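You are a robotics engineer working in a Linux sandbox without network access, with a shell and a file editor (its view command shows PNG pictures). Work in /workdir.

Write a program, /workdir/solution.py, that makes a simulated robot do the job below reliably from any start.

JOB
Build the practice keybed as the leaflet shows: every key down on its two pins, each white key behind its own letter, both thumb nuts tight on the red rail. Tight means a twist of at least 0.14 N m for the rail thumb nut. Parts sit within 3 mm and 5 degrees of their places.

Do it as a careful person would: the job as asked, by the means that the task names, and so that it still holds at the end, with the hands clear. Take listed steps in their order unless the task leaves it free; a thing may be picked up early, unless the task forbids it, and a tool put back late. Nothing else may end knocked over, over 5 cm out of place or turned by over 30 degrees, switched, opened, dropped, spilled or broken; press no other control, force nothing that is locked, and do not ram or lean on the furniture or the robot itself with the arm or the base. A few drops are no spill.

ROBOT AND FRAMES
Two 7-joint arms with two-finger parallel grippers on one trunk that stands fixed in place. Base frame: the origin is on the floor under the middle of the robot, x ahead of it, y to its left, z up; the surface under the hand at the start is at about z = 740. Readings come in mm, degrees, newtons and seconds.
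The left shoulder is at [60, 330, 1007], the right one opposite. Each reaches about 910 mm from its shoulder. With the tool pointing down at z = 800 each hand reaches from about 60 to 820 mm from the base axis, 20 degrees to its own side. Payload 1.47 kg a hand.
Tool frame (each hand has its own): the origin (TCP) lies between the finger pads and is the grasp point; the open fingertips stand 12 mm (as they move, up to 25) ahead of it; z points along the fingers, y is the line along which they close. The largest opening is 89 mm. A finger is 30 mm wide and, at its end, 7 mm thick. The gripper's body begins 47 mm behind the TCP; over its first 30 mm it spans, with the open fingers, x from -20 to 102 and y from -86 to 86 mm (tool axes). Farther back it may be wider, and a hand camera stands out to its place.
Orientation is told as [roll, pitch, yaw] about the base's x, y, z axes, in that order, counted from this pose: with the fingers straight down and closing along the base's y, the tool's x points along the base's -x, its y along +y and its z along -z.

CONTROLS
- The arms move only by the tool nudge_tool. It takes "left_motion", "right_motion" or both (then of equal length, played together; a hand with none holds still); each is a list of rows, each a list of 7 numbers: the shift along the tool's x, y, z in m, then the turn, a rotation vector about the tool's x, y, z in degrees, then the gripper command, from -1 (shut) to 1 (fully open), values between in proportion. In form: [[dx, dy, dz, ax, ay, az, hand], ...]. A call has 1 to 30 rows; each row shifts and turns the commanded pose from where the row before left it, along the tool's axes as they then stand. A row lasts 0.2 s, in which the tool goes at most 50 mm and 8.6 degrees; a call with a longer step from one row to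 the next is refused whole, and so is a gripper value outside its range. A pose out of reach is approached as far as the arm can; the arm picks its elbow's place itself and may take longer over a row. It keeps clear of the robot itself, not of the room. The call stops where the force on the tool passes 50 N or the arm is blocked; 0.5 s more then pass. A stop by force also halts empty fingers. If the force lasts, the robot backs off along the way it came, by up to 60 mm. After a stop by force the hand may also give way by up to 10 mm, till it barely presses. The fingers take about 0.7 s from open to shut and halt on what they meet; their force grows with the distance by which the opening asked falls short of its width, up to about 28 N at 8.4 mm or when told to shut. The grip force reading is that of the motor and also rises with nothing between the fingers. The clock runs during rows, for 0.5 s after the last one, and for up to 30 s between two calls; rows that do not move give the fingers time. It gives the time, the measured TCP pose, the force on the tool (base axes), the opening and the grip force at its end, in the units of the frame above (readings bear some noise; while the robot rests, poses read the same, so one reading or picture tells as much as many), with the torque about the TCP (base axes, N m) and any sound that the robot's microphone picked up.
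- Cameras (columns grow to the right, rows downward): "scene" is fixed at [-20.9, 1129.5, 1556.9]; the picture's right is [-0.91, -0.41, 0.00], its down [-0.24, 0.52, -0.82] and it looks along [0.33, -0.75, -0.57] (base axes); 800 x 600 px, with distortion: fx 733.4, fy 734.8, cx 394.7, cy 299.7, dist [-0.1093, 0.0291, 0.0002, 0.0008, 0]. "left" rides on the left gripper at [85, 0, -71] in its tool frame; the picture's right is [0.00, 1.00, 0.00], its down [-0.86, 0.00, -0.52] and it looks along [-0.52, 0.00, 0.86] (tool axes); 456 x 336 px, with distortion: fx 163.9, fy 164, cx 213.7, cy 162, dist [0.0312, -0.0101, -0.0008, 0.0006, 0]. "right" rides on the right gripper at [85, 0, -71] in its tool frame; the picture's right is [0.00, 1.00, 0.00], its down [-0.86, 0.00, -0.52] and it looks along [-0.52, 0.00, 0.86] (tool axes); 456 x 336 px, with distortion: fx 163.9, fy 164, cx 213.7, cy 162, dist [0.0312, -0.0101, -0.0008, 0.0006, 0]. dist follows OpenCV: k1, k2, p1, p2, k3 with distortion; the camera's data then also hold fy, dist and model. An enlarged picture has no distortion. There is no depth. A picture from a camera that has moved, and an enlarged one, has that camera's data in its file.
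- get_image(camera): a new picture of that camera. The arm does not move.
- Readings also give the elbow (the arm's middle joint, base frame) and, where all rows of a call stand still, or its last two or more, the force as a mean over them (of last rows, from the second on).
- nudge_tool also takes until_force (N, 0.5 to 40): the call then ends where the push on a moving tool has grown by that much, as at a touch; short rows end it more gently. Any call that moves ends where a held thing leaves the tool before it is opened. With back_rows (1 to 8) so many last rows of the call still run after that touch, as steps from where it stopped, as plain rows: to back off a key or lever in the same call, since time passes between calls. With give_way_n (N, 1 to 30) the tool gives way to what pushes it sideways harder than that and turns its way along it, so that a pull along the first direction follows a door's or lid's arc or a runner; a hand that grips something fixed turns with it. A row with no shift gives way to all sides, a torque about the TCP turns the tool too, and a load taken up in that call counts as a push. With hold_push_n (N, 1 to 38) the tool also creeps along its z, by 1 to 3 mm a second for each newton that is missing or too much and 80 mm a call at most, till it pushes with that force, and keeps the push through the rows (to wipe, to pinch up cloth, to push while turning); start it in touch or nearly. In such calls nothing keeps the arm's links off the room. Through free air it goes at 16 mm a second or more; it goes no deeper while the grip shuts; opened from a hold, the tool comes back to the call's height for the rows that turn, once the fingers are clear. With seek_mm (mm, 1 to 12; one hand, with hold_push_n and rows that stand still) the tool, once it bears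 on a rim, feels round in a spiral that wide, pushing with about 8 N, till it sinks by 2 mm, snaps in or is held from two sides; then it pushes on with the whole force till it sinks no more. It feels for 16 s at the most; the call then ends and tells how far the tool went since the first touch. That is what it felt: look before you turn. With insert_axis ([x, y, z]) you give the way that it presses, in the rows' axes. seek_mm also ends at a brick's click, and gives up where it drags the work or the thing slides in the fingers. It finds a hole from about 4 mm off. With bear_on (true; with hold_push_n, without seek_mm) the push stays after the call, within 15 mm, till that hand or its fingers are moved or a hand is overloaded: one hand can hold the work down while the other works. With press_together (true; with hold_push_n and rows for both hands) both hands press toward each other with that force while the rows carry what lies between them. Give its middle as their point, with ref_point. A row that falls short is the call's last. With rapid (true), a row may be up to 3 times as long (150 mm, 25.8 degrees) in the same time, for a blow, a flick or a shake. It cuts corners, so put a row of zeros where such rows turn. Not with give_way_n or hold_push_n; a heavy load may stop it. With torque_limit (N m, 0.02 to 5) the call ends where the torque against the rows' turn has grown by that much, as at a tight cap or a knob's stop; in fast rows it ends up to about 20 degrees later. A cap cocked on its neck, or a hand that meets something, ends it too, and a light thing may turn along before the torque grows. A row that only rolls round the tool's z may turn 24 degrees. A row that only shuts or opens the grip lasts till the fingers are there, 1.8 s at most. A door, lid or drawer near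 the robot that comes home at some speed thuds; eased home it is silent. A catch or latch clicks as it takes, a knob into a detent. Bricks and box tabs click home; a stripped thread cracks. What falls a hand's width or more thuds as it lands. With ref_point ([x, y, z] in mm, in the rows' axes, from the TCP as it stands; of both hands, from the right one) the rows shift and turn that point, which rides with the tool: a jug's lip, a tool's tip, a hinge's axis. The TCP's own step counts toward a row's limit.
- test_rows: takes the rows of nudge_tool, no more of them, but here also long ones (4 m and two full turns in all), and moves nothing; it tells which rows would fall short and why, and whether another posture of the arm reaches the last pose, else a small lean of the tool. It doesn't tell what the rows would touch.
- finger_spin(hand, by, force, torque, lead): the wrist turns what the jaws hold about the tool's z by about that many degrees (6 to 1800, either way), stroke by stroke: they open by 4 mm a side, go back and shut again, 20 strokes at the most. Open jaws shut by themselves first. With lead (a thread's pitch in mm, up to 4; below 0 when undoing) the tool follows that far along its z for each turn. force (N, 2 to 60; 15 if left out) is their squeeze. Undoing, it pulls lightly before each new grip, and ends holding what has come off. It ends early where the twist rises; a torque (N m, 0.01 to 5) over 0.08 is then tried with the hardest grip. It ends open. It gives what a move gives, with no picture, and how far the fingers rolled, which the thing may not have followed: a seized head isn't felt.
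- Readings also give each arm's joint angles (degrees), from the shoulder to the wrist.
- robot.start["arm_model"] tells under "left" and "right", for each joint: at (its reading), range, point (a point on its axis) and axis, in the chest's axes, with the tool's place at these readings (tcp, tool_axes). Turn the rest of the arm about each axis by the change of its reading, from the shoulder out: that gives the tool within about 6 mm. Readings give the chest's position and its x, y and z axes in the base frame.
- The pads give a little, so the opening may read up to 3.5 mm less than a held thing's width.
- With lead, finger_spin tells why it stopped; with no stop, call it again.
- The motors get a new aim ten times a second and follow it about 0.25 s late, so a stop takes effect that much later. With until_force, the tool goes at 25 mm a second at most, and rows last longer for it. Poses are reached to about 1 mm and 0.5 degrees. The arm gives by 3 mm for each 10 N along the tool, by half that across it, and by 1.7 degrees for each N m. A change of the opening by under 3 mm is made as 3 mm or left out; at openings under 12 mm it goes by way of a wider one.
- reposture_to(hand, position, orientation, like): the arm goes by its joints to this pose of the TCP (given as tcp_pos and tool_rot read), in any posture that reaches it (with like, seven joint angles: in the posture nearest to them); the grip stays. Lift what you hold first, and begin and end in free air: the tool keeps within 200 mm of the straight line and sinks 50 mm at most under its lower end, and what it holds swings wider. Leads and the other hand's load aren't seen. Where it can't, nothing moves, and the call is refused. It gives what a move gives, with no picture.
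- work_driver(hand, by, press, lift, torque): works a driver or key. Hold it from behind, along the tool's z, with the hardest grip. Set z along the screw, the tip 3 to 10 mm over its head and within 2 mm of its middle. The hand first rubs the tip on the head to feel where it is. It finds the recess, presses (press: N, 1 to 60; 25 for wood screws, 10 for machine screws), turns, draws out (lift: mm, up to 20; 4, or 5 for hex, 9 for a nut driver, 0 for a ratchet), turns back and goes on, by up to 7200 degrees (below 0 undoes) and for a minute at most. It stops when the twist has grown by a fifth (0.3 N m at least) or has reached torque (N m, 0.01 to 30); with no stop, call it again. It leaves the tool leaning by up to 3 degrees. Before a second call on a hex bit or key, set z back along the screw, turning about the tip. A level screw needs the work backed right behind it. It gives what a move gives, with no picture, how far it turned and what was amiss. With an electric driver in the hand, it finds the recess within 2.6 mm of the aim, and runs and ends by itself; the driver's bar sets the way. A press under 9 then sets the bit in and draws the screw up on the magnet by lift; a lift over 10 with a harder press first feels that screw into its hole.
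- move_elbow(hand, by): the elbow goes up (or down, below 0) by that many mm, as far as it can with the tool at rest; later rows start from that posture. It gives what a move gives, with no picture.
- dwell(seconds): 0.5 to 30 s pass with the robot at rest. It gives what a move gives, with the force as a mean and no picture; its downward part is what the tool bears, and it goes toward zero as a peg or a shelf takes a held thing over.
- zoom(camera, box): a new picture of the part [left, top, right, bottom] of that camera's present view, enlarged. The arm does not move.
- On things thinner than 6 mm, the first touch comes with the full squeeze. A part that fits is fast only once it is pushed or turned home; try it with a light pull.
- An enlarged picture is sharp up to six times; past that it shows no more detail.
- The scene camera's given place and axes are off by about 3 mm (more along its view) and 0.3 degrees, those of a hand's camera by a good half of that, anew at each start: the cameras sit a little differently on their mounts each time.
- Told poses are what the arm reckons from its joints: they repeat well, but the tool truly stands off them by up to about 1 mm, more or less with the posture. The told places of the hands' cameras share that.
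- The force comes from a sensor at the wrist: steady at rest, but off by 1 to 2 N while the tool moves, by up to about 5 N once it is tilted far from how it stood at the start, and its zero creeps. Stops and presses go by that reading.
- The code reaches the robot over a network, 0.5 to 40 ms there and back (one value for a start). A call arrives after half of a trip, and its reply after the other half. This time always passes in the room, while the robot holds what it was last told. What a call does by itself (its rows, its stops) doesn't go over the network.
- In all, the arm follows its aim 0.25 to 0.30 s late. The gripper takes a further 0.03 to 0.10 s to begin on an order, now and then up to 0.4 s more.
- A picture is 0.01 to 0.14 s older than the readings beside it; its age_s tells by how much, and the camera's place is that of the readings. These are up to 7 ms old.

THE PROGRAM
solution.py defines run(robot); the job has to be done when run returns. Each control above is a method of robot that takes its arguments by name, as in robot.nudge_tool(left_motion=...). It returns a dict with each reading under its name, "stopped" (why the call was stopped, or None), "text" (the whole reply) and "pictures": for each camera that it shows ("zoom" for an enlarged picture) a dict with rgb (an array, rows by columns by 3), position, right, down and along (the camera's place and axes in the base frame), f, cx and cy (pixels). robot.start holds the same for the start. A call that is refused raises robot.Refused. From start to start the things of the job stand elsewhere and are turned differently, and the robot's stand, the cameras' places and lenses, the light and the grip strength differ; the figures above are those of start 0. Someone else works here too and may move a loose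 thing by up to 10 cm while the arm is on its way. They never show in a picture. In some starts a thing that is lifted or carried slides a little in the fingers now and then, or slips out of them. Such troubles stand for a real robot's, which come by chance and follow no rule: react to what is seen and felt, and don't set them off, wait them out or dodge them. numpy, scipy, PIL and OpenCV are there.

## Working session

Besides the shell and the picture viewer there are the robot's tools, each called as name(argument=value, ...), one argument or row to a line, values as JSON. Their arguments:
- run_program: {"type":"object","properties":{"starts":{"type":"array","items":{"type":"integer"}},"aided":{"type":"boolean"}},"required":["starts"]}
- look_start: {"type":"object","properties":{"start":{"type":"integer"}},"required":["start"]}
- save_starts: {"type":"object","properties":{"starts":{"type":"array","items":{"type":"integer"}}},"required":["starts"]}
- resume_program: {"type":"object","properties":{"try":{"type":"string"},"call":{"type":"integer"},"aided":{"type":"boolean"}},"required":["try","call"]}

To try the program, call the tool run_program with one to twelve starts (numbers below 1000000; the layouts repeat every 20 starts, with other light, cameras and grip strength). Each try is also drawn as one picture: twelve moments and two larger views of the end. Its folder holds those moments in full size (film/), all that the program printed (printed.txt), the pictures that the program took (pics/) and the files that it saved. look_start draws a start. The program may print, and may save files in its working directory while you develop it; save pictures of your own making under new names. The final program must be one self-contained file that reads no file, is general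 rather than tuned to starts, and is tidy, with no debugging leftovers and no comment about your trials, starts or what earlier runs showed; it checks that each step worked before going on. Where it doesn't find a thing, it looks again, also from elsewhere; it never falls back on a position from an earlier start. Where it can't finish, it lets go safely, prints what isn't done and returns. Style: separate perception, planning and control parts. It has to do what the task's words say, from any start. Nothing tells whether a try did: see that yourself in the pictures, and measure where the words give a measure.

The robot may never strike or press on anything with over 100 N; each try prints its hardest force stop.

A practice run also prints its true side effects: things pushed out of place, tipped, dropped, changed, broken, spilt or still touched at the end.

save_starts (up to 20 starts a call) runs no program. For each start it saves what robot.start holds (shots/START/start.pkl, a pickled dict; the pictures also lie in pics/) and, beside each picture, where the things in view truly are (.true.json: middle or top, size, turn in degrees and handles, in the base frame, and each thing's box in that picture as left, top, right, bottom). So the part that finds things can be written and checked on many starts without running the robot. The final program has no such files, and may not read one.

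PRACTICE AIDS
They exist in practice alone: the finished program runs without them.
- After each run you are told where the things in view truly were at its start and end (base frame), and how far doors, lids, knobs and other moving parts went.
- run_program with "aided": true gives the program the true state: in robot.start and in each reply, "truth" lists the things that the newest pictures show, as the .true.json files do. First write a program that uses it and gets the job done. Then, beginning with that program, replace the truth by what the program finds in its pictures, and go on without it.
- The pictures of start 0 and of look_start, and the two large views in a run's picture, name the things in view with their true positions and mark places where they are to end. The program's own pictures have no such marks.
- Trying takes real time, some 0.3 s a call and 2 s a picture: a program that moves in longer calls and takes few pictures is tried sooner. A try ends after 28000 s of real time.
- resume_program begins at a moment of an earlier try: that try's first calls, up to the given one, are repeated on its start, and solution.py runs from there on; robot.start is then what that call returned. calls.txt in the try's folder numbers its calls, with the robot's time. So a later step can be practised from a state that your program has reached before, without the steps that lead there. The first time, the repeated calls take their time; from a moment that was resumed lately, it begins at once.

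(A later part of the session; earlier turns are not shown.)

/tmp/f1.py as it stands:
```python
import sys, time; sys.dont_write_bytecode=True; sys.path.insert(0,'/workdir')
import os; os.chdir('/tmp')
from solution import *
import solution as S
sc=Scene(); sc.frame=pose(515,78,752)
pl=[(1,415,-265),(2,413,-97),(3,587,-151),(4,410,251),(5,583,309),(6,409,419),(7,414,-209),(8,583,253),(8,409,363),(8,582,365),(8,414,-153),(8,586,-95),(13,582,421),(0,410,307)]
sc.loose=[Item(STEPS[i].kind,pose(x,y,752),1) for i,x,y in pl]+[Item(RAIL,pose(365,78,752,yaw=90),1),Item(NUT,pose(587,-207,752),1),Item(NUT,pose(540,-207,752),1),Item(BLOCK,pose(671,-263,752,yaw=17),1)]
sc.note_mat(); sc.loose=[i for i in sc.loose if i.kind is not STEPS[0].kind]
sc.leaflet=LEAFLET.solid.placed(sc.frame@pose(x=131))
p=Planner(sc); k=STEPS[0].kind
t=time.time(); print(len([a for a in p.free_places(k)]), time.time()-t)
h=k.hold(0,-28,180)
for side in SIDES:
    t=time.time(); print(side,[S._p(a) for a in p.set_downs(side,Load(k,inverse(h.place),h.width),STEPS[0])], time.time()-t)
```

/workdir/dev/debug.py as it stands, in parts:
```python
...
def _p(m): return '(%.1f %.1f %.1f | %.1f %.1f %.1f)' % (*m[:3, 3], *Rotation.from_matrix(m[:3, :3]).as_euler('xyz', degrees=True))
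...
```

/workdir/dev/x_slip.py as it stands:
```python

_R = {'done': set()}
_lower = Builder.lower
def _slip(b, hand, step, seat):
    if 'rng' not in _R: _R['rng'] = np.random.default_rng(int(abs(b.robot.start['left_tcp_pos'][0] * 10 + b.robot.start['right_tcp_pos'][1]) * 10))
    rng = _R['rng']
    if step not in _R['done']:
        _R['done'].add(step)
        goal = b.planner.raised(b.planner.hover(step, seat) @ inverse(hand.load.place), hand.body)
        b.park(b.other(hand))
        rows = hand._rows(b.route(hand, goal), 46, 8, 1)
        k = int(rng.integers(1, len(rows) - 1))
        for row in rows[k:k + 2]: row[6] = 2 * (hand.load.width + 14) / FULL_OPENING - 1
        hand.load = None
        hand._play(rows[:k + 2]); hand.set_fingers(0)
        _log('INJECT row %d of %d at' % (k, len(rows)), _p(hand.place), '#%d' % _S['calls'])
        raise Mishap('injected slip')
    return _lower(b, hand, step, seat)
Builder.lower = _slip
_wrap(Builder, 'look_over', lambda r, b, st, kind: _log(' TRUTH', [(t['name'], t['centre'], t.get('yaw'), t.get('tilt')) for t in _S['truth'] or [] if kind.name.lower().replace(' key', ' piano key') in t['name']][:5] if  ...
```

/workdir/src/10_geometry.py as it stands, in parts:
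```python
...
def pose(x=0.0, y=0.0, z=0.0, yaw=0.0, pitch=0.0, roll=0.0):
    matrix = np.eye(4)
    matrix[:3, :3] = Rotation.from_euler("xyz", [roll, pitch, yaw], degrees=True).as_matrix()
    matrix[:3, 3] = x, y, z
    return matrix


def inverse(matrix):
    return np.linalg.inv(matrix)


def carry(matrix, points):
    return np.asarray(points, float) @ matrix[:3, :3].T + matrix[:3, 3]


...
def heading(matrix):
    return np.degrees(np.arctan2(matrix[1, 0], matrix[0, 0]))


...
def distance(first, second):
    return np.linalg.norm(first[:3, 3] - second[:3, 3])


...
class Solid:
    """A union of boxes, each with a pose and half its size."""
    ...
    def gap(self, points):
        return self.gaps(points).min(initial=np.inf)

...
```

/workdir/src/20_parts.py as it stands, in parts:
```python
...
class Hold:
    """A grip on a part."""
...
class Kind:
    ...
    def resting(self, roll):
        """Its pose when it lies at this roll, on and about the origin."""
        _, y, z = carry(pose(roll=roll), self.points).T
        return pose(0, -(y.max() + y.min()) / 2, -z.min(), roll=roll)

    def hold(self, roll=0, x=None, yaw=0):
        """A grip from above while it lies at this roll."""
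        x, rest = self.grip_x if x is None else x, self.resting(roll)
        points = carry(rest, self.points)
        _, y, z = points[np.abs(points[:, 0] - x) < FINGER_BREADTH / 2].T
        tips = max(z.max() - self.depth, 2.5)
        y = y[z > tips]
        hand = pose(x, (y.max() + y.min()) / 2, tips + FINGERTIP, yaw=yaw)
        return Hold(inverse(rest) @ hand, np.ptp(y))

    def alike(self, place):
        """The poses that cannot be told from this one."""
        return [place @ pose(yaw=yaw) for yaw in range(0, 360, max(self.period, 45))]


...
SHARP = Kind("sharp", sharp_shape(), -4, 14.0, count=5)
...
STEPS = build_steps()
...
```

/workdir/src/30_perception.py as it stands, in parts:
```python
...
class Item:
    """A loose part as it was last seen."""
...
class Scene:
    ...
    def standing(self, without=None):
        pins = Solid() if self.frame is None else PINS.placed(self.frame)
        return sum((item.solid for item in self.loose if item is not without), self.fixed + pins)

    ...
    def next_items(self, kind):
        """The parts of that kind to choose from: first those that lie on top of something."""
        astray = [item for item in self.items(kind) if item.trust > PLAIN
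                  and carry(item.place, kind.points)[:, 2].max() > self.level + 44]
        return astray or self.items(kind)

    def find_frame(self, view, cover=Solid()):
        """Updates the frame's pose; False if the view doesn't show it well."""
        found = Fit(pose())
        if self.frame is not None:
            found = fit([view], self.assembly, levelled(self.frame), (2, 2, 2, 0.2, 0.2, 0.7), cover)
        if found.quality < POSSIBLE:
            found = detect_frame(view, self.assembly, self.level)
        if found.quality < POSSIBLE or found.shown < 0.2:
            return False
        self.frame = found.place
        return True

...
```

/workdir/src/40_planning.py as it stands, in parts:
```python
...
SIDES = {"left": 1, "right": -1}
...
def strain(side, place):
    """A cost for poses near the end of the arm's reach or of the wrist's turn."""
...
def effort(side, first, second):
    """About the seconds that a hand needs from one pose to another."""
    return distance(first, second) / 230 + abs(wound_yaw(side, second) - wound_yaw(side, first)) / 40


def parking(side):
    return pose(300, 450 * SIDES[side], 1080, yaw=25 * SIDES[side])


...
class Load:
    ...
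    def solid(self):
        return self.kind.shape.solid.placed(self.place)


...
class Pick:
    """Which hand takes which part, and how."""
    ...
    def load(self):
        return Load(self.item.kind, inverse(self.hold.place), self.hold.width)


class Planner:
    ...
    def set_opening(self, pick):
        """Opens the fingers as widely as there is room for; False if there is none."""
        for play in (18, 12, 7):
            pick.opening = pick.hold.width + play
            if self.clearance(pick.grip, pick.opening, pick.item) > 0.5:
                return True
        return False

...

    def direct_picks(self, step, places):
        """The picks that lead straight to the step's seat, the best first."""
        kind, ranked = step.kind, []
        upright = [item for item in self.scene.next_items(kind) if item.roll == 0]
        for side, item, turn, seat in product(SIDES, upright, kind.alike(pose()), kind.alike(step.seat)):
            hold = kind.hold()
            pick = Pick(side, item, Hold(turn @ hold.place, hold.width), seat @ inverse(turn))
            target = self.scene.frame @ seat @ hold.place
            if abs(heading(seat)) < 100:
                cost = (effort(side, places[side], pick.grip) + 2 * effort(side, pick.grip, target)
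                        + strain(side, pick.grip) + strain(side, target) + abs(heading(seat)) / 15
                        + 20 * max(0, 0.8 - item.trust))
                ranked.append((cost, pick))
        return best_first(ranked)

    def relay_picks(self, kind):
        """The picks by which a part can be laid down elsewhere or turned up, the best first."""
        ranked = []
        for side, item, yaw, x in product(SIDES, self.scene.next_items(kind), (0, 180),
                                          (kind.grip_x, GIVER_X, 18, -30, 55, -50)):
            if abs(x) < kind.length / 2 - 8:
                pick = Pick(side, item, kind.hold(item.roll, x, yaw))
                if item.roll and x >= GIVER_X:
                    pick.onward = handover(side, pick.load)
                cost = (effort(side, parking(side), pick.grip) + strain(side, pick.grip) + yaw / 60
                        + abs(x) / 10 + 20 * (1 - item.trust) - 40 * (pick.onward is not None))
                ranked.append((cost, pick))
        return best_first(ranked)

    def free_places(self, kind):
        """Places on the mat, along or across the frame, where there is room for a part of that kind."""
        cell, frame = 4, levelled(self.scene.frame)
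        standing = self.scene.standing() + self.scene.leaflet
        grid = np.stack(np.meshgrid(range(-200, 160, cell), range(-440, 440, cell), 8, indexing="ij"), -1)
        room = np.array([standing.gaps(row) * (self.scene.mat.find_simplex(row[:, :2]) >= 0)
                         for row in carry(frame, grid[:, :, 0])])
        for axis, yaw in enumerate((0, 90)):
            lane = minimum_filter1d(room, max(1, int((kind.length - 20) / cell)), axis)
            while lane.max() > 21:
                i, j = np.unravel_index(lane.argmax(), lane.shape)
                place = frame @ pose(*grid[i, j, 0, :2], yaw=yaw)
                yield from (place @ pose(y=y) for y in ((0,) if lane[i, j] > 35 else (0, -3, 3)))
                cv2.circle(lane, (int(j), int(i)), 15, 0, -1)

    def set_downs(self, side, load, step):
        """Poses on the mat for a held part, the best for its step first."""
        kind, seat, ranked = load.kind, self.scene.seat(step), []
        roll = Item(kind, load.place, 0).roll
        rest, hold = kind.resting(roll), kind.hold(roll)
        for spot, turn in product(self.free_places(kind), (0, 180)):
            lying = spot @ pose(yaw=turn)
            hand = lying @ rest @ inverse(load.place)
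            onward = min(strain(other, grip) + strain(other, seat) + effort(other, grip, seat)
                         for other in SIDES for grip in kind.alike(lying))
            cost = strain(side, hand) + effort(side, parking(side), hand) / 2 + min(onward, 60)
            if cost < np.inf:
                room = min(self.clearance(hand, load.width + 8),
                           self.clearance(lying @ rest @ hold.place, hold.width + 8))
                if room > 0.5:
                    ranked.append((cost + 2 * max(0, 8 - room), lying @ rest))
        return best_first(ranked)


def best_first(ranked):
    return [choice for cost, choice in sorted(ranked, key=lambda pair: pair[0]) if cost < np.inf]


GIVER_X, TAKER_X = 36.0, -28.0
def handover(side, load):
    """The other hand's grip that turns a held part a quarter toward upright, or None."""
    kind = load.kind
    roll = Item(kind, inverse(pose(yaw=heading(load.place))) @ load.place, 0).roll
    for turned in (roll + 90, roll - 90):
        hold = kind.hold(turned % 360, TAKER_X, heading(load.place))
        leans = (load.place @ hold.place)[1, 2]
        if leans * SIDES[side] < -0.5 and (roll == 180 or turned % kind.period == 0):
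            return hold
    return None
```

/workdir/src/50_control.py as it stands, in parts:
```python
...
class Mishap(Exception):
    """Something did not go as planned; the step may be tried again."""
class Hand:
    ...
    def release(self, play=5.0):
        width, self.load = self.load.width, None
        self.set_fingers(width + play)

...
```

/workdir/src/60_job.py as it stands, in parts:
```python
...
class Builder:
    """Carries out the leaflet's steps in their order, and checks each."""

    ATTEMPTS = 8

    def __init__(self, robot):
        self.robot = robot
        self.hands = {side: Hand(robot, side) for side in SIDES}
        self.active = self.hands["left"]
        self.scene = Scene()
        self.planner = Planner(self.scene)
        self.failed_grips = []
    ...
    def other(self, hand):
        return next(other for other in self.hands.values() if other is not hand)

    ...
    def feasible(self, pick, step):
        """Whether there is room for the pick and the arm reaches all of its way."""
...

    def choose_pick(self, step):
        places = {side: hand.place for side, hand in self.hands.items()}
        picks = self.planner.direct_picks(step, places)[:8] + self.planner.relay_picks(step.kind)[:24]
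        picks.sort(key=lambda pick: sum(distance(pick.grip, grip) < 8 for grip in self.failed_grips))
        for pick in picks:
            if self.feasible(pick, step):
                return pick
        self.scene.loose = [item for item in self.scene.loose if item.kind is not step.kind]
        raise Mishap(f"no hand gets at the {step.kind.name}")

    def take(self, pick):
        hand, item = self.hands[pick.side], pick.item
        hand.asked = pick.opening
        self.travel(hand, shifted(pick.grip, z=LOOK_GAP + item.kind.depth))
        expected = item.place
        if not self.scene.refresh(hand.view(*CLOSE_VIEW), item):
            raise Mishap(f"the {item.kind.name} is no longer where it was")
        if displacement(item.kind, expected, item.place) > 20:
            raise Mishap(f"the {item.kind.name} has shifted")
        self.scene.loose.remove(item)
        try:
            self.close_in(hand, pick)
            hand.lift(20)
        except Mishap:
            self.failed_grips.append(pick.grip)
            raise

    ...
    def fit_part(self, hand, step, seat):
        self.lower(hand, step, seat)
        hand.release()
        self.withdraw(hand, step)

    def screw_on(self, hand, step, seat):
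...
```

View /tmp/x.png

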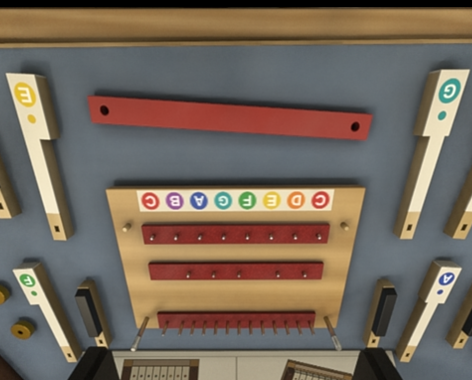

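```bash
cd /workdir && python3 - <<'E'
def sub(p, old, new):
    s=open(p).read(); assert s.count(old)==1, (p, old, s.count(old)); open(p,'w').write(s.replace(old,new))
K,P,L,J='src/20_parts.py','src/30_perception.py','src/40_planning.py','src/60_job.py'
sub(K,'''    def hold(self, roll=0, x=None, yaw=0):
        """A grip from above while it lies at this roll."""
''','''    def hold(self, roll=0, x=None, yaw=0, shallow=False):
        """A grip from above while it lies at this roll; a shallow one needs less room beside it."""
''')
sub(K,'''tips = max(z.max() - self.depth, 2.5)''','''tips = max(z.max() - min(self.depth, 7.5 if shallow else np.inf), 2.5)''')
sub(L,'''        for play in (18, 12, 7):''','''        for play in (18, 12, 7, 4):''')
s=open(L).read()
a=s.index('    def direct_picks('); b=s.index('    def free_places')
s=s[:a]+'''    def direct_picks(self, step, places):
        """The picks that lead straight to the step's seat, the best first."""
        kind, ranked = step.kind, []
        upright = [item for item in self.scene.next_items(kind) if item.roll == 0]
        for side, item, turn, seat, shallow in product(
                SIDES, upright, kind.alike(pose()), kind.alike(step.seat), (False, True)):
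            hold = kind.hold(shallow=shallow)
            pick = Pick(side, item, Hold(turn @ hold.place, hold.width), seat @ inverse(turn))
            target = self.scene.frame @ seat @ hold.place
            if abs(heading(seat)) < 100:
                cost = (effort(side, places[side], pick.grip) + 2 * effort(side, pick.grip, target)
                        + strain(side, pick.grip) + strain(side, target) + abs(heading(seat)) / 15
                        + 20 * max(0, 0.8 - item.trust) + 15 * shallow)
                ranked.append((cost, pick))
        return best_first(ranked)

    def relay_picks(self, kind):
        """The picks by which a part can be laid down elsewhere or turned up, the best first."""
        ranked, end = [], kind.length / 2 - 2
        for side, item, yaw, x, shallow in product(
                SIDES, self.scene.next_items(kind), (0, 180), range(-72, 73, 12), (False, True)):
            if abs(x) < end:
                pick = Pick(side, item, kind.hold(item.roll, x, yaw, shallow))
                if item.roll and x >= GIVER_X:
                    pick.onward = handover(side, pick.load)
                cost = (effort(side, parking(side), pick.grip) + strain(side, pick.grip) + yaw / 60
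                        + (x / 18) ** 2 + 20 * (1 - item.trust) + 3 * shallow
                        - 40 * (pick.onward is not None))
                ranked.append((cost, pick))
        return best_first(ranked)

'''+s[b:]
s=s.replace("rest, hold = kind.resting(roll), kind.hold(roll)","rest, hold = kind.resting(roll), kind.hold(roll, shallow=True)")
s=s.replace("hold = kind.hold(turned % 360, TAKER_X, heading(load.place))","hold = kind.hold(turned % 360, TAKER_X, heading(load.place), shallow=True)")
open(L,'w').write(s)
sub(J,"self.planner.direct_picks(step, places)[:8] + self.planner.relay_picks(step.kind)[:24]","self.planner.direct_picks(step, places)[:24] + self.planner.relay_picks(step.kind)")
E
cat > /tmp/f2.py <<'E'
exec(open('/tmp/f1.py').read().split('t=time.time()')[0])
rng=np.random.default_rng(0); n=0; bad=0; t=time.time()
base=list(sc.loose)
while n<60:
    roll=rng.choice([0,90,270]); 
    pl=pose(rng.uniform(400,580),rng.choice([-1,1])*rng.uniform(130,260)+78,752,yaw=rng.normal()*10)@k.resting(roll)
    sc.loose=base; g=sc.standing().gap(carry(pl,k.points)[carry(pl,k.points)[:,2]>754])
    if g<0: continue
    n+=1; it=Item(k,pl,1); sc.loose=base+[it]
    picks=[q for q in p.relay_picks(k) if q.side=='left' and abs(heading(q.grip))<90] or [q for q in p.relay_picks(k) if abs(heading(q.grip))<90]
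    ok=next((q for q in picks if p.set_opening(q)),None)
    if ok is None: bad+=1; print('none', S._p(pl), 'gap %.1f'%g)
print(bad,n,time.time()-t)
E
dev/mk.sh 0 16 dev/x_slip.py && python3 /tmp/f2.py
```

```text
none (570.9 -108.0 763.1 | 90.0 0.0 5.7) gap 0.9
none (530.9 -72.4 763.1 | -90.0 0.0 1.4) gap 6.9
none (572.4 295.5 763.1 | 90.0 0.0 3.6) gap 1.3
none (518.0 228.0 763.1 | 90.0 0.0 5.3) gap 1.5
4 60 82.28020071983337
```

```bash
cd /workdir && python3 - <<'E'
def sub(p, old, new):
    s=open(p).read(); assert s.count(old)==1, (p, old, s.count(old)); open(p,'w').write(s.replace(old,new))
K,P,L,J='src/20_parts.py','src/30_perception.py','src/40_planning.py','src/60_job.py'
sub(L,'''    def relay_picks(self, kind):
        """The picks by which a part can be laid down elsewhere or turned up, the best first."""
        ranked, end = [], kind.length / 2 - 2
        for side, item, yaw, x, shallow in product(
                SIDES, self.scene.next_items(kind), (0, 180), range(-72, 73, 12), (False, True)):
            if abs(x) < end:
                pick = Pick(side, item, kind.hold(item.roll, x, yaw, shallow))
''','''    def relay_picks(self, items):
        """The picks by which one of the parts can be laid down elsewhere or turned up, the best first."""
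        ranked = []
        for side, item, yaw, x, shallow in product(SIDES, items, (0, 180), range(-72, 73, 12), (False, True)):
            if abs(x) < item.kind.length / 2 - 2:
                pick = Pick(side, item, item.kind.hold(item.roll, x, yaw, shallow))
''')
sub(P,'''    def find_frame(self, view, cover=Solid()):''','''    def neighbours(self, items):
        """The other loose parts that lie close against one of these."""
        return [other for other in self.loose if other not in items and any(
            item.solid.gap(carry(other.place, other.kind.points)) < 15 for item in items)]

    def find_frame(self, view, cover=Solid()):''')
s=open(J).read()
a=s.index('    def choose_pick('); b=s.index('    def take(')
s=s[:a]+'''    def picks(self, step):
        """All the ways to take the step's part, untried ones first; then those to clear its neighbours."""
        places = {side: hand.place for side, hand in self.hands.items()}
        items = self.scene.next_items(step.kind)
        picks = self.planner.direct_picks(step, places)[:24] + self.planner.relay_picks(items)
        yield from sorted(picks, key=lambda pick: sum(distance(pick.grip, grip) < 8 for grip in self.failed_grips))
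        yield from self.planner.relay_picks(self.scene.neighbours(items))

    def choose_pick(self, step):
        for pick in self.picks(step):
            if self.feasible(pick, step):
                return pick
        self.scene.loose = [item for item in self.scene.loose if item.kind is not step.kind]
        raise Mishap(f"no hand gets at the {step.kind.name}")

'''+s[b:]
s=s.replace("ATTEMPTS = 8","ATTEMPTS = 12")
s=s.replace('''                hand.release()

    def finish''','''                hand.release(play=30)

    def finish''')
open(J,'w').write(s)
E
sed -i 's/p.relay_picks(k)/p.relay_picks([it])/g' /tmp/f2.py
dev/mk.sh 0 16 dev/x_slip.py && python3 - <<'E'
exec(open('/tmp/f1.py').read().split('t=time.time()')[0])
t=time.time(); r=p.relay_picks(sc.items(SHARP)); print(len(r), time.time()-t)
t=time.time(); r=p.direct_picks(STEPS[16], {s:parking(s) for s in SIDES}); print(len(r), time.time()-t)
E
```

```text
196 0.0962522029876709
0 0.17120122909545898
```

run_program(
  starts=[1,2],
  aided=true,
)

```text
start 1: the program ran to its end; ended at 3052 s after 1399 calls; force stops 0; side effects: none; picture: runs/022_start1/film.png
truly, at the start (base frame, mm): key frame middle [515.0, 78.0, 788.0], turned -90.0 degrees; low c piano key middle [410.0, 307.0, 761.0], turned -94.0 degrees; d piano key middle [415.0, -265.0, 761.0], turned -89.0 degrees; e piano key middle [413.0, -97.0, 761.0], turned -93.0 degrees; f piano key middle [587.0, -151.0, 761.0], turned -86.0 degrees; g piano key middle [410.0, 251.0, 761.0], turned -90.0 degrees; a piano key middle [583.0, 309.0, 761.0], turned -94.0 degrees; b piano key middle [409.0, 419.0, 761.0], turned -89.0 degrees; high c piano key middle [414.0, -209.0, 761.0], turned -91.0 degrees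; sharp piano key middle [583.0, 253.0, 766.0], turned -89.0 degrees; sharp piano key middle [409.0, 363.0, 766.0], turned -88.0 degrees; sharp piano key middle [582.0, 365.0, 766.0], turned -91.0 degrees; sharp piano key middle [414.0, -153.0, 766.0], turned -90.0 degrees; sharp piano key middle [586.0, -95.0, 766.0], turned -89.0 degrees; cheek block middle [582.0, 421.0, 769.0], turned -90.0 degrees; cheek block middle [671.0, -263.0, 769.0], turned 107.0 degrees
truly, at the end (base frame, mm): key frame middle [515.0, 78.0, 788.0], turned -90.0 degrees; low c piano key middle [524.0, 161.0, 785.0], turned -89.0 degrees; d piano key middle [524.0, 137.0, 785.0], turned -90.0 degrees; e piano key middle [525.0, 114.0, 785.0], turned -89.0 degrees; f piano key middle [525.0, 90.0, 785.0], turned -90.0 degrees; g piano key middle [525.0, 66.0, 785.0], turned -89.0 degrees; a piano key middle [526.0, 43.0, 785.0], turned -89.0 degrees; b piano key middle [526.0, 19.0, 785.0], turned -89.0 degrees; high c piano key middle [526.0, -4.0, 785.0], turned -90.0 degrees; sharp piano key middle [547.0, 151.0, 790.0], turned -90.0 degrees; sharp piano key middle [550.0, 28.0, 790.0], turned -90.0 degrees; sharp piano key middle [549.0, 81.0, 790.0], turned -90.0 degrees; sharp piano key middle [549.0, 123.0, 790.0], turned -89.0 degrees; sharp piano key middle [550.0, 54.0, 790.0], turned -90.0 degrees; cheek block middle [524.0, 187.0, 786.0], turned -90.0 degrees; cheek block middle [526.0, -30.0, 786.0], turned 91.0 degrees
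low C key: injected slip
D key: injected slip
E key: the E key is no longer where it was
E key: injected slip
F key: injected slip
G key: injected slip
A key: injected slip
B key: injected slip
high C key: injected slip
C sharp: there is no free spot for the sharp
C sharp: there is no free spot for the sharp
C sharp: there is no free spot for the sharp
C sharp: the part slipped out of the fingers
C sharp: the sharp is no longer where it was
C sharp: injected slip
D sharp: injected slip
F sharp: the fingers met something at the sharp
F sharp: the sharp has shifted
F sharp: injected slip
G sharp: injected slip
A sharp: no hand gets at the sharp
A sharp: injected slip
left cheek block: injected slip
right cheek block: injected slip
rail: injected slip
The keybed is built.

start 2: the program ran to its end; ended at 2007 s after 1112 calls; force stops 0; side effects: none; picture: runs/022_start2/film.png
truly, at the start (base frame, mm): key frame middle [422.0, 75.0, 788.0], turned -92.0 degrees; low c piano key middle [327.0, 309.0, 761.0], turned -96.0 degrees; d piano key middle [308.0, -263.0, 761.0], turned -91.0 degrees; e piano key middle [313.0, -95.0, 761.0], turned -95.0 degrees; f piano key middle [484.0, -157.0, 761.0], turned -88.0 degrees; g piano key middle [325.0, 253.0, 761.0], turned -92.0 degrees; a piano key middle [500.0, 303.0, 761.0], turned -96.0 degrees; b piano key middle [331.0, 421.0, 761.0], turned -91.0 degrees; high c piano key middle [310.0, -207.0, 761.0], turned -93.0 degrees; sharp piano key middle [498.0, 247.0, 766.0], turned -91.0 degrees; sharp piano key middle [329.0, 365.0, 766.0], turned -90.0 degrees; sharp piano key middle [502.0, 359.0, 766.0], turned -93.0 degrees; sharp piano key middle [311.0, -151.0, 766.0], turned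 -92.0 degrees; sharp piano key middle [486.0, -101.0, 766.0], turned -91.0 degrees; cheek block middle [517.0, 438.0, 769.0], turned 97.0 degrees; cheek block middle [574.0, -300.0, 769.0], turned -71.0 degrees
truly, at the end (base frame, mm): key frame middle [423.0, 76.0, 788.0], turned -92.0 degrees; low c piano key middle [435.0, 158.0, 785.0], turned -92.0 degrees; d piano key middle [434.0, 134.0, 785.0], turned -92.0 degrees; e piano key middle [434.0, 111.0, 785.0], turned -92.0 degrees; f piano key middle [434.0, 87.0, 785.0], turned -92.0 degrees; g piano key middle [432.0, 64.0, 785.0], turned -92.0 degrees; a piano key middle [431.0, 40.0, 785.0], turned -92.0 degrees; b piano key middle [431.0, 17.0, 785.0], turned -92.0 degrees; high c piano key middle [430.0, -7.0, 785.0], turned -92.0 degrees; sharp piano key middle [456.0, 51.0, 790.0], turned -92.0 degrees; sharp piano key middle [457.0, 78.0, 790.0], turned -92.0 degrees; sharp piano key middle [459.0, 147.0, 790.0], turned -92.0 degrees; sharp piano key middle [455.0, 24.0, 790.0], turned -92.0 degrees; sharp piano key middle [458.0, 119.0, 790.0], turned -92.0 degrees; cheek block middle [429.0, -33.0, 786.0], turned 88.0 degrees; cheek block middle [437.0, 184.0, 786.0], turned -92.0 degrees
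low C key: injected slip
D key: injected slip
E key: injected slip
F key: injected slip
G key: injected slip
A key: injected slip
B key: injected slip
high C key: injected slip
C sharp: injected slip
C sharp: the sharp has shifted
D sharp: injected slip
F sharp: injected slip
G sharp: injected slip
A sharp: the sharp is no longer where it was
A sharp: there is no way past the leaflet
A sharp: injected slip
left cheek block: injected slip
right cheek block: injected slip
rail: injected slip
The keybed is built.
```

```bash
cd /workdir; awk '/== C sharp/{f=1} /== left cheek/{f=0} f' runs/022_start1/log.txt | grep -v "frame True\|item True\|TRUTH $\|settled\|held" | cut -c1-250 | head -120
```

```text
 905.0 == C sharp  (call 581, real 1662)
 912.0  v75 parts False sharp 0.98 (410.7 363.8 751.3 | -0.0 0.0 2.3); sharp 0.92 (415.1 -153.3 751.3 | -0.0 -0.0 0.3); sharp 0.91 (583.5 365.1 752.2 | 0.0 0.0 -0.2); sharp 0.84 (585.5 254.1 751.3 | 0.0 -0.0 1.8) missing ['sharp']
 912.0  v75 strays 0.85 (587.3 255.7 749.2 | 1.2 -1.0 1.2); 0.84 (576.0 247.2 763.8 | 2.4 3.1 3.5); 0.75 (584.8 -85.5 760.7 | -87.0 0.4 -4.0); 0.70 (571.6 -78.0 779.0 | -90.4 4.6 -4.2); 0.69 (606.8 163.2 794.6 | -27.5 1.4 169.5)
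 944.3  v76 strays 1.00 (584.3 253.9 752.4 | 3.2 0.3 1.4); 0.75 (574.9 354.8 767.8 | -2.1 4.5 2.8)
 944.3   #595 test_rows ['left hand would fall short: row 1, 2, 3, 4, 5, 6 (row 1: joint 3, 7 at its end (1 is at the shoulder); short by 72.0 mm and 4.0 degrees; another posture of the arm reaches the last pose)']
 944.3   #596 test_rows ['left hand would fall short: row 1, 2, 3, 4, 5, 6 (row 1: joint 3, 7 at its end (1 is at the shoulder); short by 72.0 mm and 4.0 degrees; another posture of the arm reaches the last pose)']
 944.3   #597 test_rows ['left hand would fall short: row 1, 2, 3, 4, 5 (row 1: joint 3, 7 at its end (1 is at the shoulder); short by 73.0 mm and 4.0 degrees; another posture of the arm reaches the last pose)']
 944.3   #598 test_rows ['left hand would fall short: row 1, 2, 3, 4, 5 (row 1: joint 3, 7 at its end (1 is at the shoulder); short by 75.0 mm and 4.0 degrees; another posture of the arm reaches the last pose)']
 944.3   #599 test_rows ['left hand would fall short: row 1, 2, 3, 4, 5 (row 1: joint 3, 7 at its end (1 is at the shoulder); short by 72.0 mm and 4.0 degrees; another posture of the arm reaches the last pose)']
 944.3   #600 test_rows ['left hand would fall short: row 1, 2, 3, 4, 5 (row 1: joint 3, 7 at its end (1 is at the shoulder); short by 73.0 mm and 4.0 degrees; another posture of the arm reaches the last pose)']
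 944.3   #601 test_rows ['left hand would fall short: row 1, 2, 3, 4, 5 (row 1: joint 3, 7 at its end (1 is at the shoulder); short by 72.0 mm and 4.0 degrees; another posture of the arm reaches the last pose)']
 944.3   #602 test_rows ['left hand would fall short: row 1, 2, 3, 4, 5 (row 1: joint 3, 7 at its end (1 is at the shoulder); short by 69.0 mm and 4.0 degrees; another posture of the arm reaches the last pose)']
 944.3   #603 test_rows ['left hand would fall short: row 1, 2, 3, 4, 5 (row 1: joint 3, 7 at its end (1 is at the shoulder); short by 75.0 mm and 4.0 degrees; another posture of the arm reaches the last pose)']
 944.3   #604 test_rows ['left hand would fall short: row 1, 2, 3, 4, 5 (row 1: joint 3, 7 at its end (1 is at the shoulder); short by 72.0 mm and 4.0 degrees; another posture of the arm reaches the last pose)']
 944.3  pick left RELAY (565.9 355.8 808.3 | 2.1 -4.5 -177.2) open 30
 987.4  probe left 0.0 (572.6 364.8 798.4 | 1.8 -6.5 179.7) [-0.6, 0.2, -0.4] #611
 988.4  grasp 12.5 of 12.2 [-0.7, 0.2, -0.5] #612
1019.7  probe left 15.8 (463.9 233.7 802.6 | 0.0 0.0 -179.4) [-0.6, 0.4, 0.0] #618
1024.7  probe left 15.7 (463.4 236.7 802.6 | 0.0 -0.1 -179.8) [-0.7, 0.2, -0.3] #621
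1029.7  probe left 15.9 (464.0 239.1 802.7 | 0.2 -0.0 -179.7) [-1.1, 0.5, 1.3] #624
1034.7  probe left 15.8 (403.0 224.7 802.7 | -0.1 -0.2 -179.4) [-0.5, 0.0, -0.3] #627
1039.6  probe left 15.9 (403.1 227.1 802.8 | 0.1 0.1 -179.4) [-0.5, 0.2, 0.3] #630
1045.0  probe left 15.5 (490.7 309.5 802.4 | -0.1 0.1 -179.8) [-0.4, 0.2, -0.5] #633
1050.2  probe left 15.4 (431.2 288.8 802.3 | 0.0 -0.1 -179.6) [-0.1, 0.1, 0.2] #636
1055.7  probe left 15.1 (555.1 309.3 802.0 | 0.2 0.0 -179.5) [-1.0, 0.1, 0.0] #639
1055.7 MISHAP there is no free spot for the sharp #639
1086.6  probe left 15.2 (463.4 233.3 802.1 | 0.2 -0.1 -179.9) [-0.8, 0.1, 0.0] #645
1091.7  probe left 14.9 (463.0 237.3 801.8 | -0.2 0.0 -179.3) [-0.6, 0.3, -0.4] #648
1096.8  probe left 14.8 (463.7 240.0 801.7 | 0.2 -0.2 -179.8) [-0.7, 0.3, 0.5] #651
1101.9  probe left 15.2 (402.7 224.1 802.1 | 0.0 0.4 -179.3) [-0.7, 0.3, 0.2] #654
1106.9  probe left 14.7 (403.0 227.7 801.6 | 0.0 -0.1 -179.8) [-0.8, 0.6, 0.2] #657
1112.2  probe left 15.0 (490.2 309.1 801.9 | -0.1 0.1 -179.4) [-0.6, 0.3, -0.6] #660
1117.4  probe left 16.0 (430.5 289.4 802.9 | -0.1 -0.1 -179.7) [-0.5, 0.5, -0.8] #663
1123.0  probe left 15.7 (554.2 309.2 802.6 | 0.2 0.2 -179.5) [-0.4, 0.2, -0.5] #666
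1123.0 MISHAP there is no free spot for the sharp #666
1153.5  probe left 15.4 (462.9 234.3 802.3 | 0.1 -0.2 -179.3) [-0.5, 0.4, -0.2] #672
1158.4  probe left 15.4 (463.2 236.9 802.3 | -0.1 0.2 -179.5) [-0.6, 0.3, -0.7] #675
1163.4  probe left 15.4 (462.7 239.8 802.3 | -0.2 0.0 -179.5) [-0.3, 0.6, 0.3] #678
1168.5  probe left 15.1 (403.3 224.3 802.0 | 0.1 -0.1 -179.6) [-0.4, 0.2, -0.3] #681
1173.4  probe left 15.2 (403.5 227.4 802.1 | 0.0 0.1 -179.6) [-0.4, 0.5, -0.1] #684
1178.7  probe left 15.1 (490.2 308.7 802.0 | 0.0 0.0 -179.7) [-0.6, 0.5, -0.2] #687
1183.8  probe left 15.1 (430.6 289.2 802.0 | -0.2 -0.1 -179.5) [-0.4, -0.1, 0.2] #690
1189.2  probe left 15.1 (554.7 309.4 802.0 | 0.0 0.0 -179.6) [-0.3, 0.4, -0.3] #693
1189.2 MISHAP there is no free spot for the sharp #693
1218.7  probe left 15.0 (463.5 234.0 801.9 | -0.1 -0.1 -179.8) [-0.6, 0.3, -0.3] #699
1223.7  probe left 14.8 (462.7 237.3 801.7 | 0.1 0.0 -179.5) [-0.4, 0.2, -0.1] #702
1228.8  probe left 14.9 (462.9 239.1 801.8 | -0.1 0.1 -179.4) [-0.6, 0.2, -0.2] #705
1234.0  probe left 15.1 (402.6 224.1 802.0 | 0.1 -0.2 -179.9) [-0.2, 0.1, 0.0] #708
1239.0  probe left 15.1 (403.6 227.7 802.0 | -0.1 0.0 -179.4) [-0.3, 0.0, 0.8] #711
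1241.4 MISHAP the part slipped out of the fingers #713
1248.1  v78 item False 0.02 (583.5 365.1 751.2 | 0.0 0.0 -0.2) from (583.5 365.1 752.2 | 0.0 0.0 -0.2)
1248.1  v78 parts False sharp 1.00 (584.3 253.9 752.4 | 3.2 0.3 1.4); sharp 0.95 (410.9 364.3 751.3 | -0.0 -0.0 2.4); sharp 0.92 (415.1 -153.3 751.3 | -0.0 -0.0 0.3) missing ['sharp']
1248.1  v78 strays 0.92 (499.3 287.5 757.4 | 90.0 -0.0 -6.4); 0.87 (495.0 288.3 766.8 | 85.5 3.4 -7.2); 0.83 (400.3 364.8 787.6 | 19.2 7.6 1.4); 0.77 (653.1 274.6 759.5 | 23.8 -4.8 -148.2)
1279.9  v79 strays 0.77 (571.0 258.4 777.4 | -0.6 -2.2 1.9); 0.75 (497.2 287.5 766.1 | 89.2 6.1 -7.1)
1279.9 == C sharp  (call 725, real 2574)
1279.9  pick left direct (565.5 258.6 816.9 | -0.6 -2.2 1.9) open 30
1311.5  v80 item False 0.54 (583.7 253.7 763.6 | 0.3 -6.4 2.0) from (571.0 258.4 777.4 | -0.6 -2.2 1.9)
1311.5 MISHAP the sharp is no longer where it was #730
1313.7  v81 parts False sharp 0.99 (585.0 253.4 751.2 | 0.0 -0.0 1.5); sharp 0.95 (410.9 364.3 751.3 | -0.0 -0.0 2.4); sharp 0.92 (415.1 -153.3 751.3 | -0.0 -0.0 0.3); sharp 0.88 (499.1 287.5 757.4 | 90.0 -0.0 -6.7) missing ['sharp']
1313.7  v81 strays 0.99 (586.4 253.9 749.0 | 2.0 -1.1 1.5); 0.91 (499.4 287.0 756.4 | 86.5 -4.9 -6.9); 0.78 (561.1 256.2 789.4 | 4.3 4.4 -0.3); 0.70 (494.4 287.7 787.3 | 94.7 16.3 -4.0)
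1345.4  v82 strays 1.00 (584.4 254.0 752.3 | 3.1 0.3 1.4)
1377.2  v83 strays 0.75 (495.6 287.7 768.7 | 86.2 7.2 -7.3)
1377.2 == C sharp  (call 748, real 2928)
1377.2  pick left direct (580.6 251.8 792.0 | 3.1 0.3 1.4) open 19
1412.8  probe left 0.0 (580.4 252.3 791.4 | 0.0 0.0 1.3) [-0.4, 0.2, -0.3] #755
1413.8  grasp 12.5 of 12.2 [-0.3, 0.6, -0.1] #756
1419.0 INJECT row 6 of 8 at (546.3 151.1 873.4 | -0.2 0.0 0.5) #759
1419.0 MISHAP injected slip #759
1420.6  v85 parts False sharp 0.95 (410.9 364.3 751.3 | -0.0 -0.0 2.4); sharp 0.92 (415.1 -153.3 751.3 | -0.0 -0.0 0.3); sharp 0.86 (499.7 287.1 757.3 | 90.0 -0.0 -5.1) missing ['sharp']
1420.6  v85 strays 0.87 (551.1 151.1 771.2 | 0.0 -0.0 2.0); 0.76 (496.4 283.2 769.6 | 91.3 6.7 -3.9); 0.70 (587.4 -87.1 757.2 | -90.0 -0.0 -3.6)
1452.4  v86 strays 0.88 (547.7 151.1 776.7 | -0.8 0.4 1.0)
1484.3  v87 strays 0.71 (493.9 288.3 774.1 | 91.0 9.3 -7.1)
1516.3  v88 seated 0.89 (-1.2 -0.3 -0.1 | 0.0 -0.0 -0.0) d1.3
1516.3 == D sharp  (call 781, real 3321)
1516.3  pick left direct (406.9 364.1 791.0 | -0.0 -0.0 2.4) open 30
1523.6  probe left 0.0 (406.7 364.0 792.0 | 0.2 -0.1 2.3) [-0.6, 0.0, -0.2] #788
1524.8  grasp 12.5 of 12.2 [-0.4, -0.1, -0.4] #789
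1529.7 INJECT row 6 of 12 at (506.3 192.2 873.0 | 0.1 0.0 1.1) #792
1529.7 MISHAP injected slip #792
1531.3  v90 parts False sharp 0.92 (415.1 -153.3 751.3 | -0.0 -0.0 0.3); sharp 0.92 (499.5 286.3 757.7 | 90.0 0.0 -5.4) missing ['sharp']
1531.3  v90 strays 0.78 (475.2 247.9 758.2 | 84.4 0.4 5.2); 0.67 (584.3 -84.6 761.8 | -92.6 1.5 -2.7)
1563.1  v91 strays 0.82 (475.2 248.4 758.7 | 83.6 0.7 3.2); 0.74 (470.2 250.4 774.3 | 88.8 9.8 2.0)
1563.1 == D sharp  (call 804, real 3520)
1563.1  pick left direct (411.0 -153.3 791.0 | -0.0 -0.0 0.3) open 30
1600.2  probe left 0.0 (410.6 -152.9 791.9 | 0.0 -0.2 0.5) [-0.4, 0.3, -0.7] #811
1601.2  grasp 12.5 of 12.2 [-0.5, 0.0, -0.5] #812
1611.8  probe left 0.0 (545.5 123.2 819.5 | 0.1 0.1 0.6) [-0.1, 0.2, -0.6] #821
1614.4  v95 seated 0.83 (-0.1 -0.5 0.1 | 0.0 -0.0 0.8) d1.2
1614.4 == F sharp  (call 825, real 3579)
1614.4  pick left HANDOVER (510.0 243.3 791.7 | -1.2 9.8 2.0) open 36
1622.2  probe left 12.9 (518.6 245.5 793.1 | -3.7 17.3 3.4) [-0.6, 0.0, -0.1] #832
1622.2 MISHAP the fingers met something at the sharp #832
1624.4  v97 parts False sharp 0.90 (475.3 249.4 758.0 | 90.0 -0.0 3.3); sharp 0.80 (499.3 286.3 757.8 | 90.0 0.0 -5.4) missing ['sharp']
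1624.4  v97 strays 0.87 (472.1 250.4 771.5 | 94.7 7.0 2.8); 0.75 (490.8 285.3 782.5 | 88.8 10.9 -5.2); 0.72 (468.6 251.8 784.4 | 92.9 12.9 3.8); 0.69 (537.6 132.0 791.9 | 0.0 0.0 -1.5)
1656.0  v98 strays 0.71 (468.5 252.0 777.8 | 90.5 11.3 3.3)
1656.0 == F sharp  (call 844, real 3761)
1656.0  pick left HANDOVER (508.5 245.1 791.6 | 0.5 11.3 3.3) open 25
1688.0 MISHAP the sharp has shifted #849
1690.5  v100 strays 0.86 (472.2 249.3 769.0 | 82.6 6.1 2.7); 0.82 (493.6 285.7 773.3 | 87.4 6.6 -6.0); 0.80 (499.2 286.4 758.0 | 90.0 -0.0 -5.4); 0.68 (535.6 161.7 792.7 | 8.8 2.0 -2.1)
1722.1  v101 strays 0.74 (469.1 250.9 776.3 | 89.2 10.6 2.1)
1722.1 == F sharp  (call 861, real 3969)
1722.1  pick left HANDOVER (534.2 274.0 781.6 | -0.0 -0.0 -5.4) open 30
1758.0  probe left 0.0 (534.1 273.5 782.4 | -0.2 0.4 -6.9) [-0.1, 0.1, -0.7] #868
1758.9  grasp 18.1 of 18.0 [-0.2, -0.1, -0.4] #869
1770.3  probe left 0.0 (306.8 -43.3 910.9 | 45.9 0.8 -0.2) [0.5, -0.7, -0.6] #877
1771.5  grasp 12.5 of 11.4 [0.2, -1.4, -0.7] #878
1797.1  probe left 4.9 (416.8 -82.0 798.9 | 0.3 0.2 0.8) [1.0, -0.5, -0.4] #885
1799.6 == F sharp  (call 887, real 4113)
1799.6   #888 test_rows ['right hand would fall short: row 7, 8, 9 (row 7: joint 1 at its end (1 is at the shoulder); short by 8.0 mm and 0.0 degrees; another posture of the arm reaches the last pose)']
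1803.5  pick left direct (441.0 -82.1 791.5 | 0.0 0.0 0.5) open 30
1811.2  probe left 0.0 (440.2 -81.7 791.1 | 0.1 0.1 0.9) [0.1, 0.3, -0.7] #896
1812.4  grasp 12.5 of 12.2 [0.1, 0.1, -0.7] #897
1817.3 INJECT row 6 of 10 at (545.6 82.5 874.2 | 0.1 0.2 0.7) #900
1817.3 MISHAP injected slip #900
1818.9  v105 parts False sharp 0.80 (476.0 248.8 757.9 | 90.0 0.0 4.9) missing ['sharp']
1818.9  v105 strays 0.84 (513.2 20.2 794.4 | -13.8 0.1 3.3); 0.75 (589.3 -89.0 754.5 | -89.6 -1.3 -2.9); 0.72 (583.0 -83.0 764.5 | -86.5 2.1 -4.5); 0.67 (471.8 239.9 777.5 | 91.7 9.6 8.0)
1850.7  v106 strays 0.84 (511.9 29.0 795.5 | 9.1 1.4 -0.6); 0.70 (588.2 -88.2 757.4 | -90.0 0.0 -3.4); 0.67 (627.9 21.3 754.3 | 30.4 0.1 -114.6)
1850.7 == F sharp  (call 912, real 4299)
1850.7  pick left direct (508.8 22.8 834.8 | 9.1 1.4 -0.6) open 30
1886.2  probe left 0.0 (508.5 24.6 833.9 | 1.0 0.0 0.7) [-0.3, 0.2, -0.6] #919
```

```bash
cd /workdir && cat dev/lib.py | head -40; awk '/== F sharp/{f=1} /== left cheek/{f=0} f' runs/022_start1/log.txt | grep -v "frame True\|item True\|TRUTH $\|settled\|held\|test_rows\|grasp" | awk '/== G sharp/{f=1} f' | cut -c1-220 | head -40
```

```text
import pickle,glob,sys,time,os
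for f in sorted(glob.glob('/workdir/src/[1-6]*.py')): exec(compile(open(f).read(),f,'exec'))
from PIL import Image
np.set_printoptions(suppress=True,linewidth=170,precision=2)
FLIP=np.diag([-1.,1,-1])
def old_view(m):
    p,R,w=m['tool']; H=np.eye(4); H[:3,:3]=R@FLIP; H[:3,3]=p
    return View(m['rgb'],m['valid'],m['position'],np.array([m['right'],m['down'],m['along']]),m['f'],np.array([m['cx'],m['cy']]),hand_solid(w).placed(H),colour_cast(m['rgb']))
def draw(view,items,s=2,cover=Solid(),label=''):
    im=cv2.resize(view.rgb.astype(np.uint8),None,fx=s,fy=s,interpolation=cv2.INTER_CUBIC)
    for it in items:
        shape,place,txt=it[:3]; cov=it[3] if len(it)>3 else cover
        m=shape.placed(place).marks; P=m[:,0]
        ok=((m[:,2]*unit(view.eye-P)).sum(1)>.12)&view.shows(P)
        ok[ok]=~(view.own_hand+cov+shape.solid.placed(place)).hides(view.eye,P[ok]+.1*m[ok,2]) if ok.any() else False
        for u,v in view.project(P[ok]): cv2.circle(im,(int((u+.5)*s),int((v+.5)*s)),1 if s>1.6 else 0,(0,255,0),-1)
        u,v=np.clip(view.project(place[:3,3]),0,1e4); cv2.putText(im,txt,(int(u*s)+8,int(v*s)),0,.45,(255,0,255),1,cv2.LINE_AA)
    cv2.putText(im,label,(4,14),0,.5,(255,255,0),1,cv2.LINE_AA)
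    return im
def sheet(ims,cols,out):
    h=max(i.shape[0] for i in ims); w=max(i.shape[1] for i in ims)
    ims=[np.pad(i,((0,h-i.shape[0]),(0,w-i.shape[1]),(0,0))) for i in ims]
    while len(ims)%cols: ims.append(ims[0]*0)
    Image.fromarray(np.vstack([np.hstack(ims[i:i+cols]) for i in range(0,len(ims),cols)])).save(out)
def load_view(run,n):
    im=cv2.imread('/workdir/runs/%s/v/%03d.png'%(run,n),cv2.IMREAD_UNCHANGED); m=pickle.load(open('/workdir/runs/%s/v/%03d.pkl'%(run,n),'rb'))
    v=View(im[...,2::-1],im[...,3]>0,m['eye'],m['axes'],m['focal'],m['centre'],Solid(*m['own']),m['cast']); v.valid=(im[...,3]>0).astype(np.uint8); return v
def P(s):
    a=[float(x) for x in s.strip('()').replace('|','').split()]; return pose(*a[:3],a[5],a[4],a[3])
def S(m): return '(%.1f %.1f %.1f | %.1f %.1f %.1f)' % (*m[:3, 3], *Rotation.from_matrix(m[:3, :3]).as_euler('xyz', degrees=True))
def crop(view,im,pts,s,pad=20):
    u=view.project(pts); a=np.maximum(0,(u.min(0)-pad)*s).astype(int); b=((u.max(0)+pad)*s).astype(int); return im[a[1]:b[1],a[0]:b[0]]
1900.9 == G sharp  (call 934, real 4364)
1905.4  pick right HANDOVER (624.6 -81.4 778.8 | 0.0 0.0 -3.4) open 30
1913.0  probe left 0.0 (624.3 -82.2 778.8 | -0.2 0.1 -3.4) [0.9, 0.1, -1.0] #942
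1925.1  probe left 0.0 (306.3 40.1 913.2 | -44.9 0.2 -0.0) [0.3, 0.3, -0.8] #951
1954.5  probe left 3.4 (442.0 275.5 797.5 | -0.2 0.1 0.4) [-0.2, 0.1, -0.9] #959
1957.1 == G sharp  (call 961, real 4468)
1957.1  pick left direct (466.1 275.1 791.6 | 0.0 0.0 0.5) open 30
1963.0  probe left 0.0 (464.9 275.7 791.3 | 0.3 -0.1 0.4) [0.0, 0.2, -0.6] #968
1969.0 INJECT row 5 of 11 at (519.4 128.9 874.6 | 0.4 0.0 0.4) #972
1969.0 MISHAP injected slip #972
1970.6  v114 item False 0.51 (476.2 242.8 751.7 | 88.8 4.6 -3.5) from (476.0 248.8 757.9 | 90.0 0.0 4.9)
1970.6  v114 parts False  missing ['sharp']
1970.6  v114 strays 0.95 (503.8 219.4 760.7 | -88.5 -8.0 -4.6)
2002.3  v115 strays 
2002.3  TRUTH [('sharp piano key', [547.0, 151.0, 790.0], -90.0, 0), ('sharp piano key', [476.0, 233.0, 758.0], -96.0, 90), ('sharp piano key', [549.0, 82.0, 790.0], -89.0, 0), ('sharp piano key', [549.0, 123.0, 790.0], 
2002.3 == G sharp  (call 984, real 4610)
2034.3  v116 parts False  missing ['sharp']
2034.3  v116 strays 0.84 (505.3 222.1 758.7 | -89.9 -7.2 -5.7)
2066.4  v117 strays 
2066.4  TRUTH [('sharp piano key', [547.0, 151.0, 790.0], -90.0, 0), ('sharp piano key', [476.0, 233.0, 758.0], -96.0, 90), ('sharp piano key', [549.0, 82.0, 790.0], -89.0, 0), ('sharp piano key', [549.0, 123.0, 790.0], 
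2098.8  v118 parts False  missing ['sharp']
2098.8  v118 strays 0.98 (502.5 214.7 764.5 | -89.8 -2.1 -1.7); 0.73 (538.8 162.1 792.0 | 0.0 0.0 -1.4); 0.72 (539.7 135.6 792.0 | 0.0 0.1 -1.4); 0.70 (540.2 96.8 792.0 | 0.0 0.0 -0.4)
2131.2  v119 strays 
2162.7  v120 strays 
2162.7  TRUTH [('sharp piano key', [547.0, 151.0, 790.0], -90.0, 0), ('sharp piano key', [476.0, 233.0, 758.0], -96.0, 90), ('sharp piano key', [549.0, 82.0, 790.0], -89.0, 0), ('sharp piano key', [549.0, 123.0, 790.0], 
2198.4  v121 parts False  missing ['sharp']
2198.4  v121 strays 0.67 (540.6 66.7 791.9 | 0.0 0.0 1.1)
2234.2  v122 strays 0.79 (664.6 -3.4 759.1 | -42.3 5.7 84.0)
2234.2  TRUTH [('sharp piano key', [547.0, 151.0, 790.0], -90.0, 0), ('sharp piano key', [476.0, 233.0, 758.0], -96.0, 90), ('sharp piano key', [549.0, 82.0, 790.0], -89.0, 0), ('sharp piano key', [549.0, 123.0, 790.0], 
2266.9  v123 parts False sharp 0.79 (664.6 -3.4 759.1 | -42.3 5.7 84.0) missing ['sharp']
2266.9  v123 strays 0.71 (504.7 212.7 762.7 | -89.7 -2.6 -1.4)
2299.1  v124 strays 0.83 (502.6 216.5 762.1 | -84.2 -8.3 -2.1)
2299.1  pick left HANDOVER (534.9 221.8 791.4 | -5.8 8.3 177.9) open 25
2339.8  probe left 0.0 (535.1 223.3 793.7 | 0.6 -0.1 177.3) [-0.1, 0.3, -0.8] #1047
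2356.4  probe left 0.0 (434.3 -43.2 913.6 | 44.7 -0.1 -0.3) [1.1, 0.1, -0.8] #1057
2389.2  probe left 7.1 (417.4 -82.1 801.2 | -0.1 -0.0 -179.5) [1.1, -0.2, -0.6] #1065
2391.8 == G sharp  (call 1067, real 5642)
2397.6  pick left direct (441.0 -82.1 791.6 | 0.0 0.0 0.5) open 30
2405.3  probe left 0.0 (442.2 -82.0 791.5 | 0.1 -0.2 0.4) [0.1, 0.1, -0.3] #1075
2419.2  probe left 0.0 (547.4 55.0 820.1 | 0.0 -0.3 0.6) [0.2, 0.2, -0.8] #1087
```

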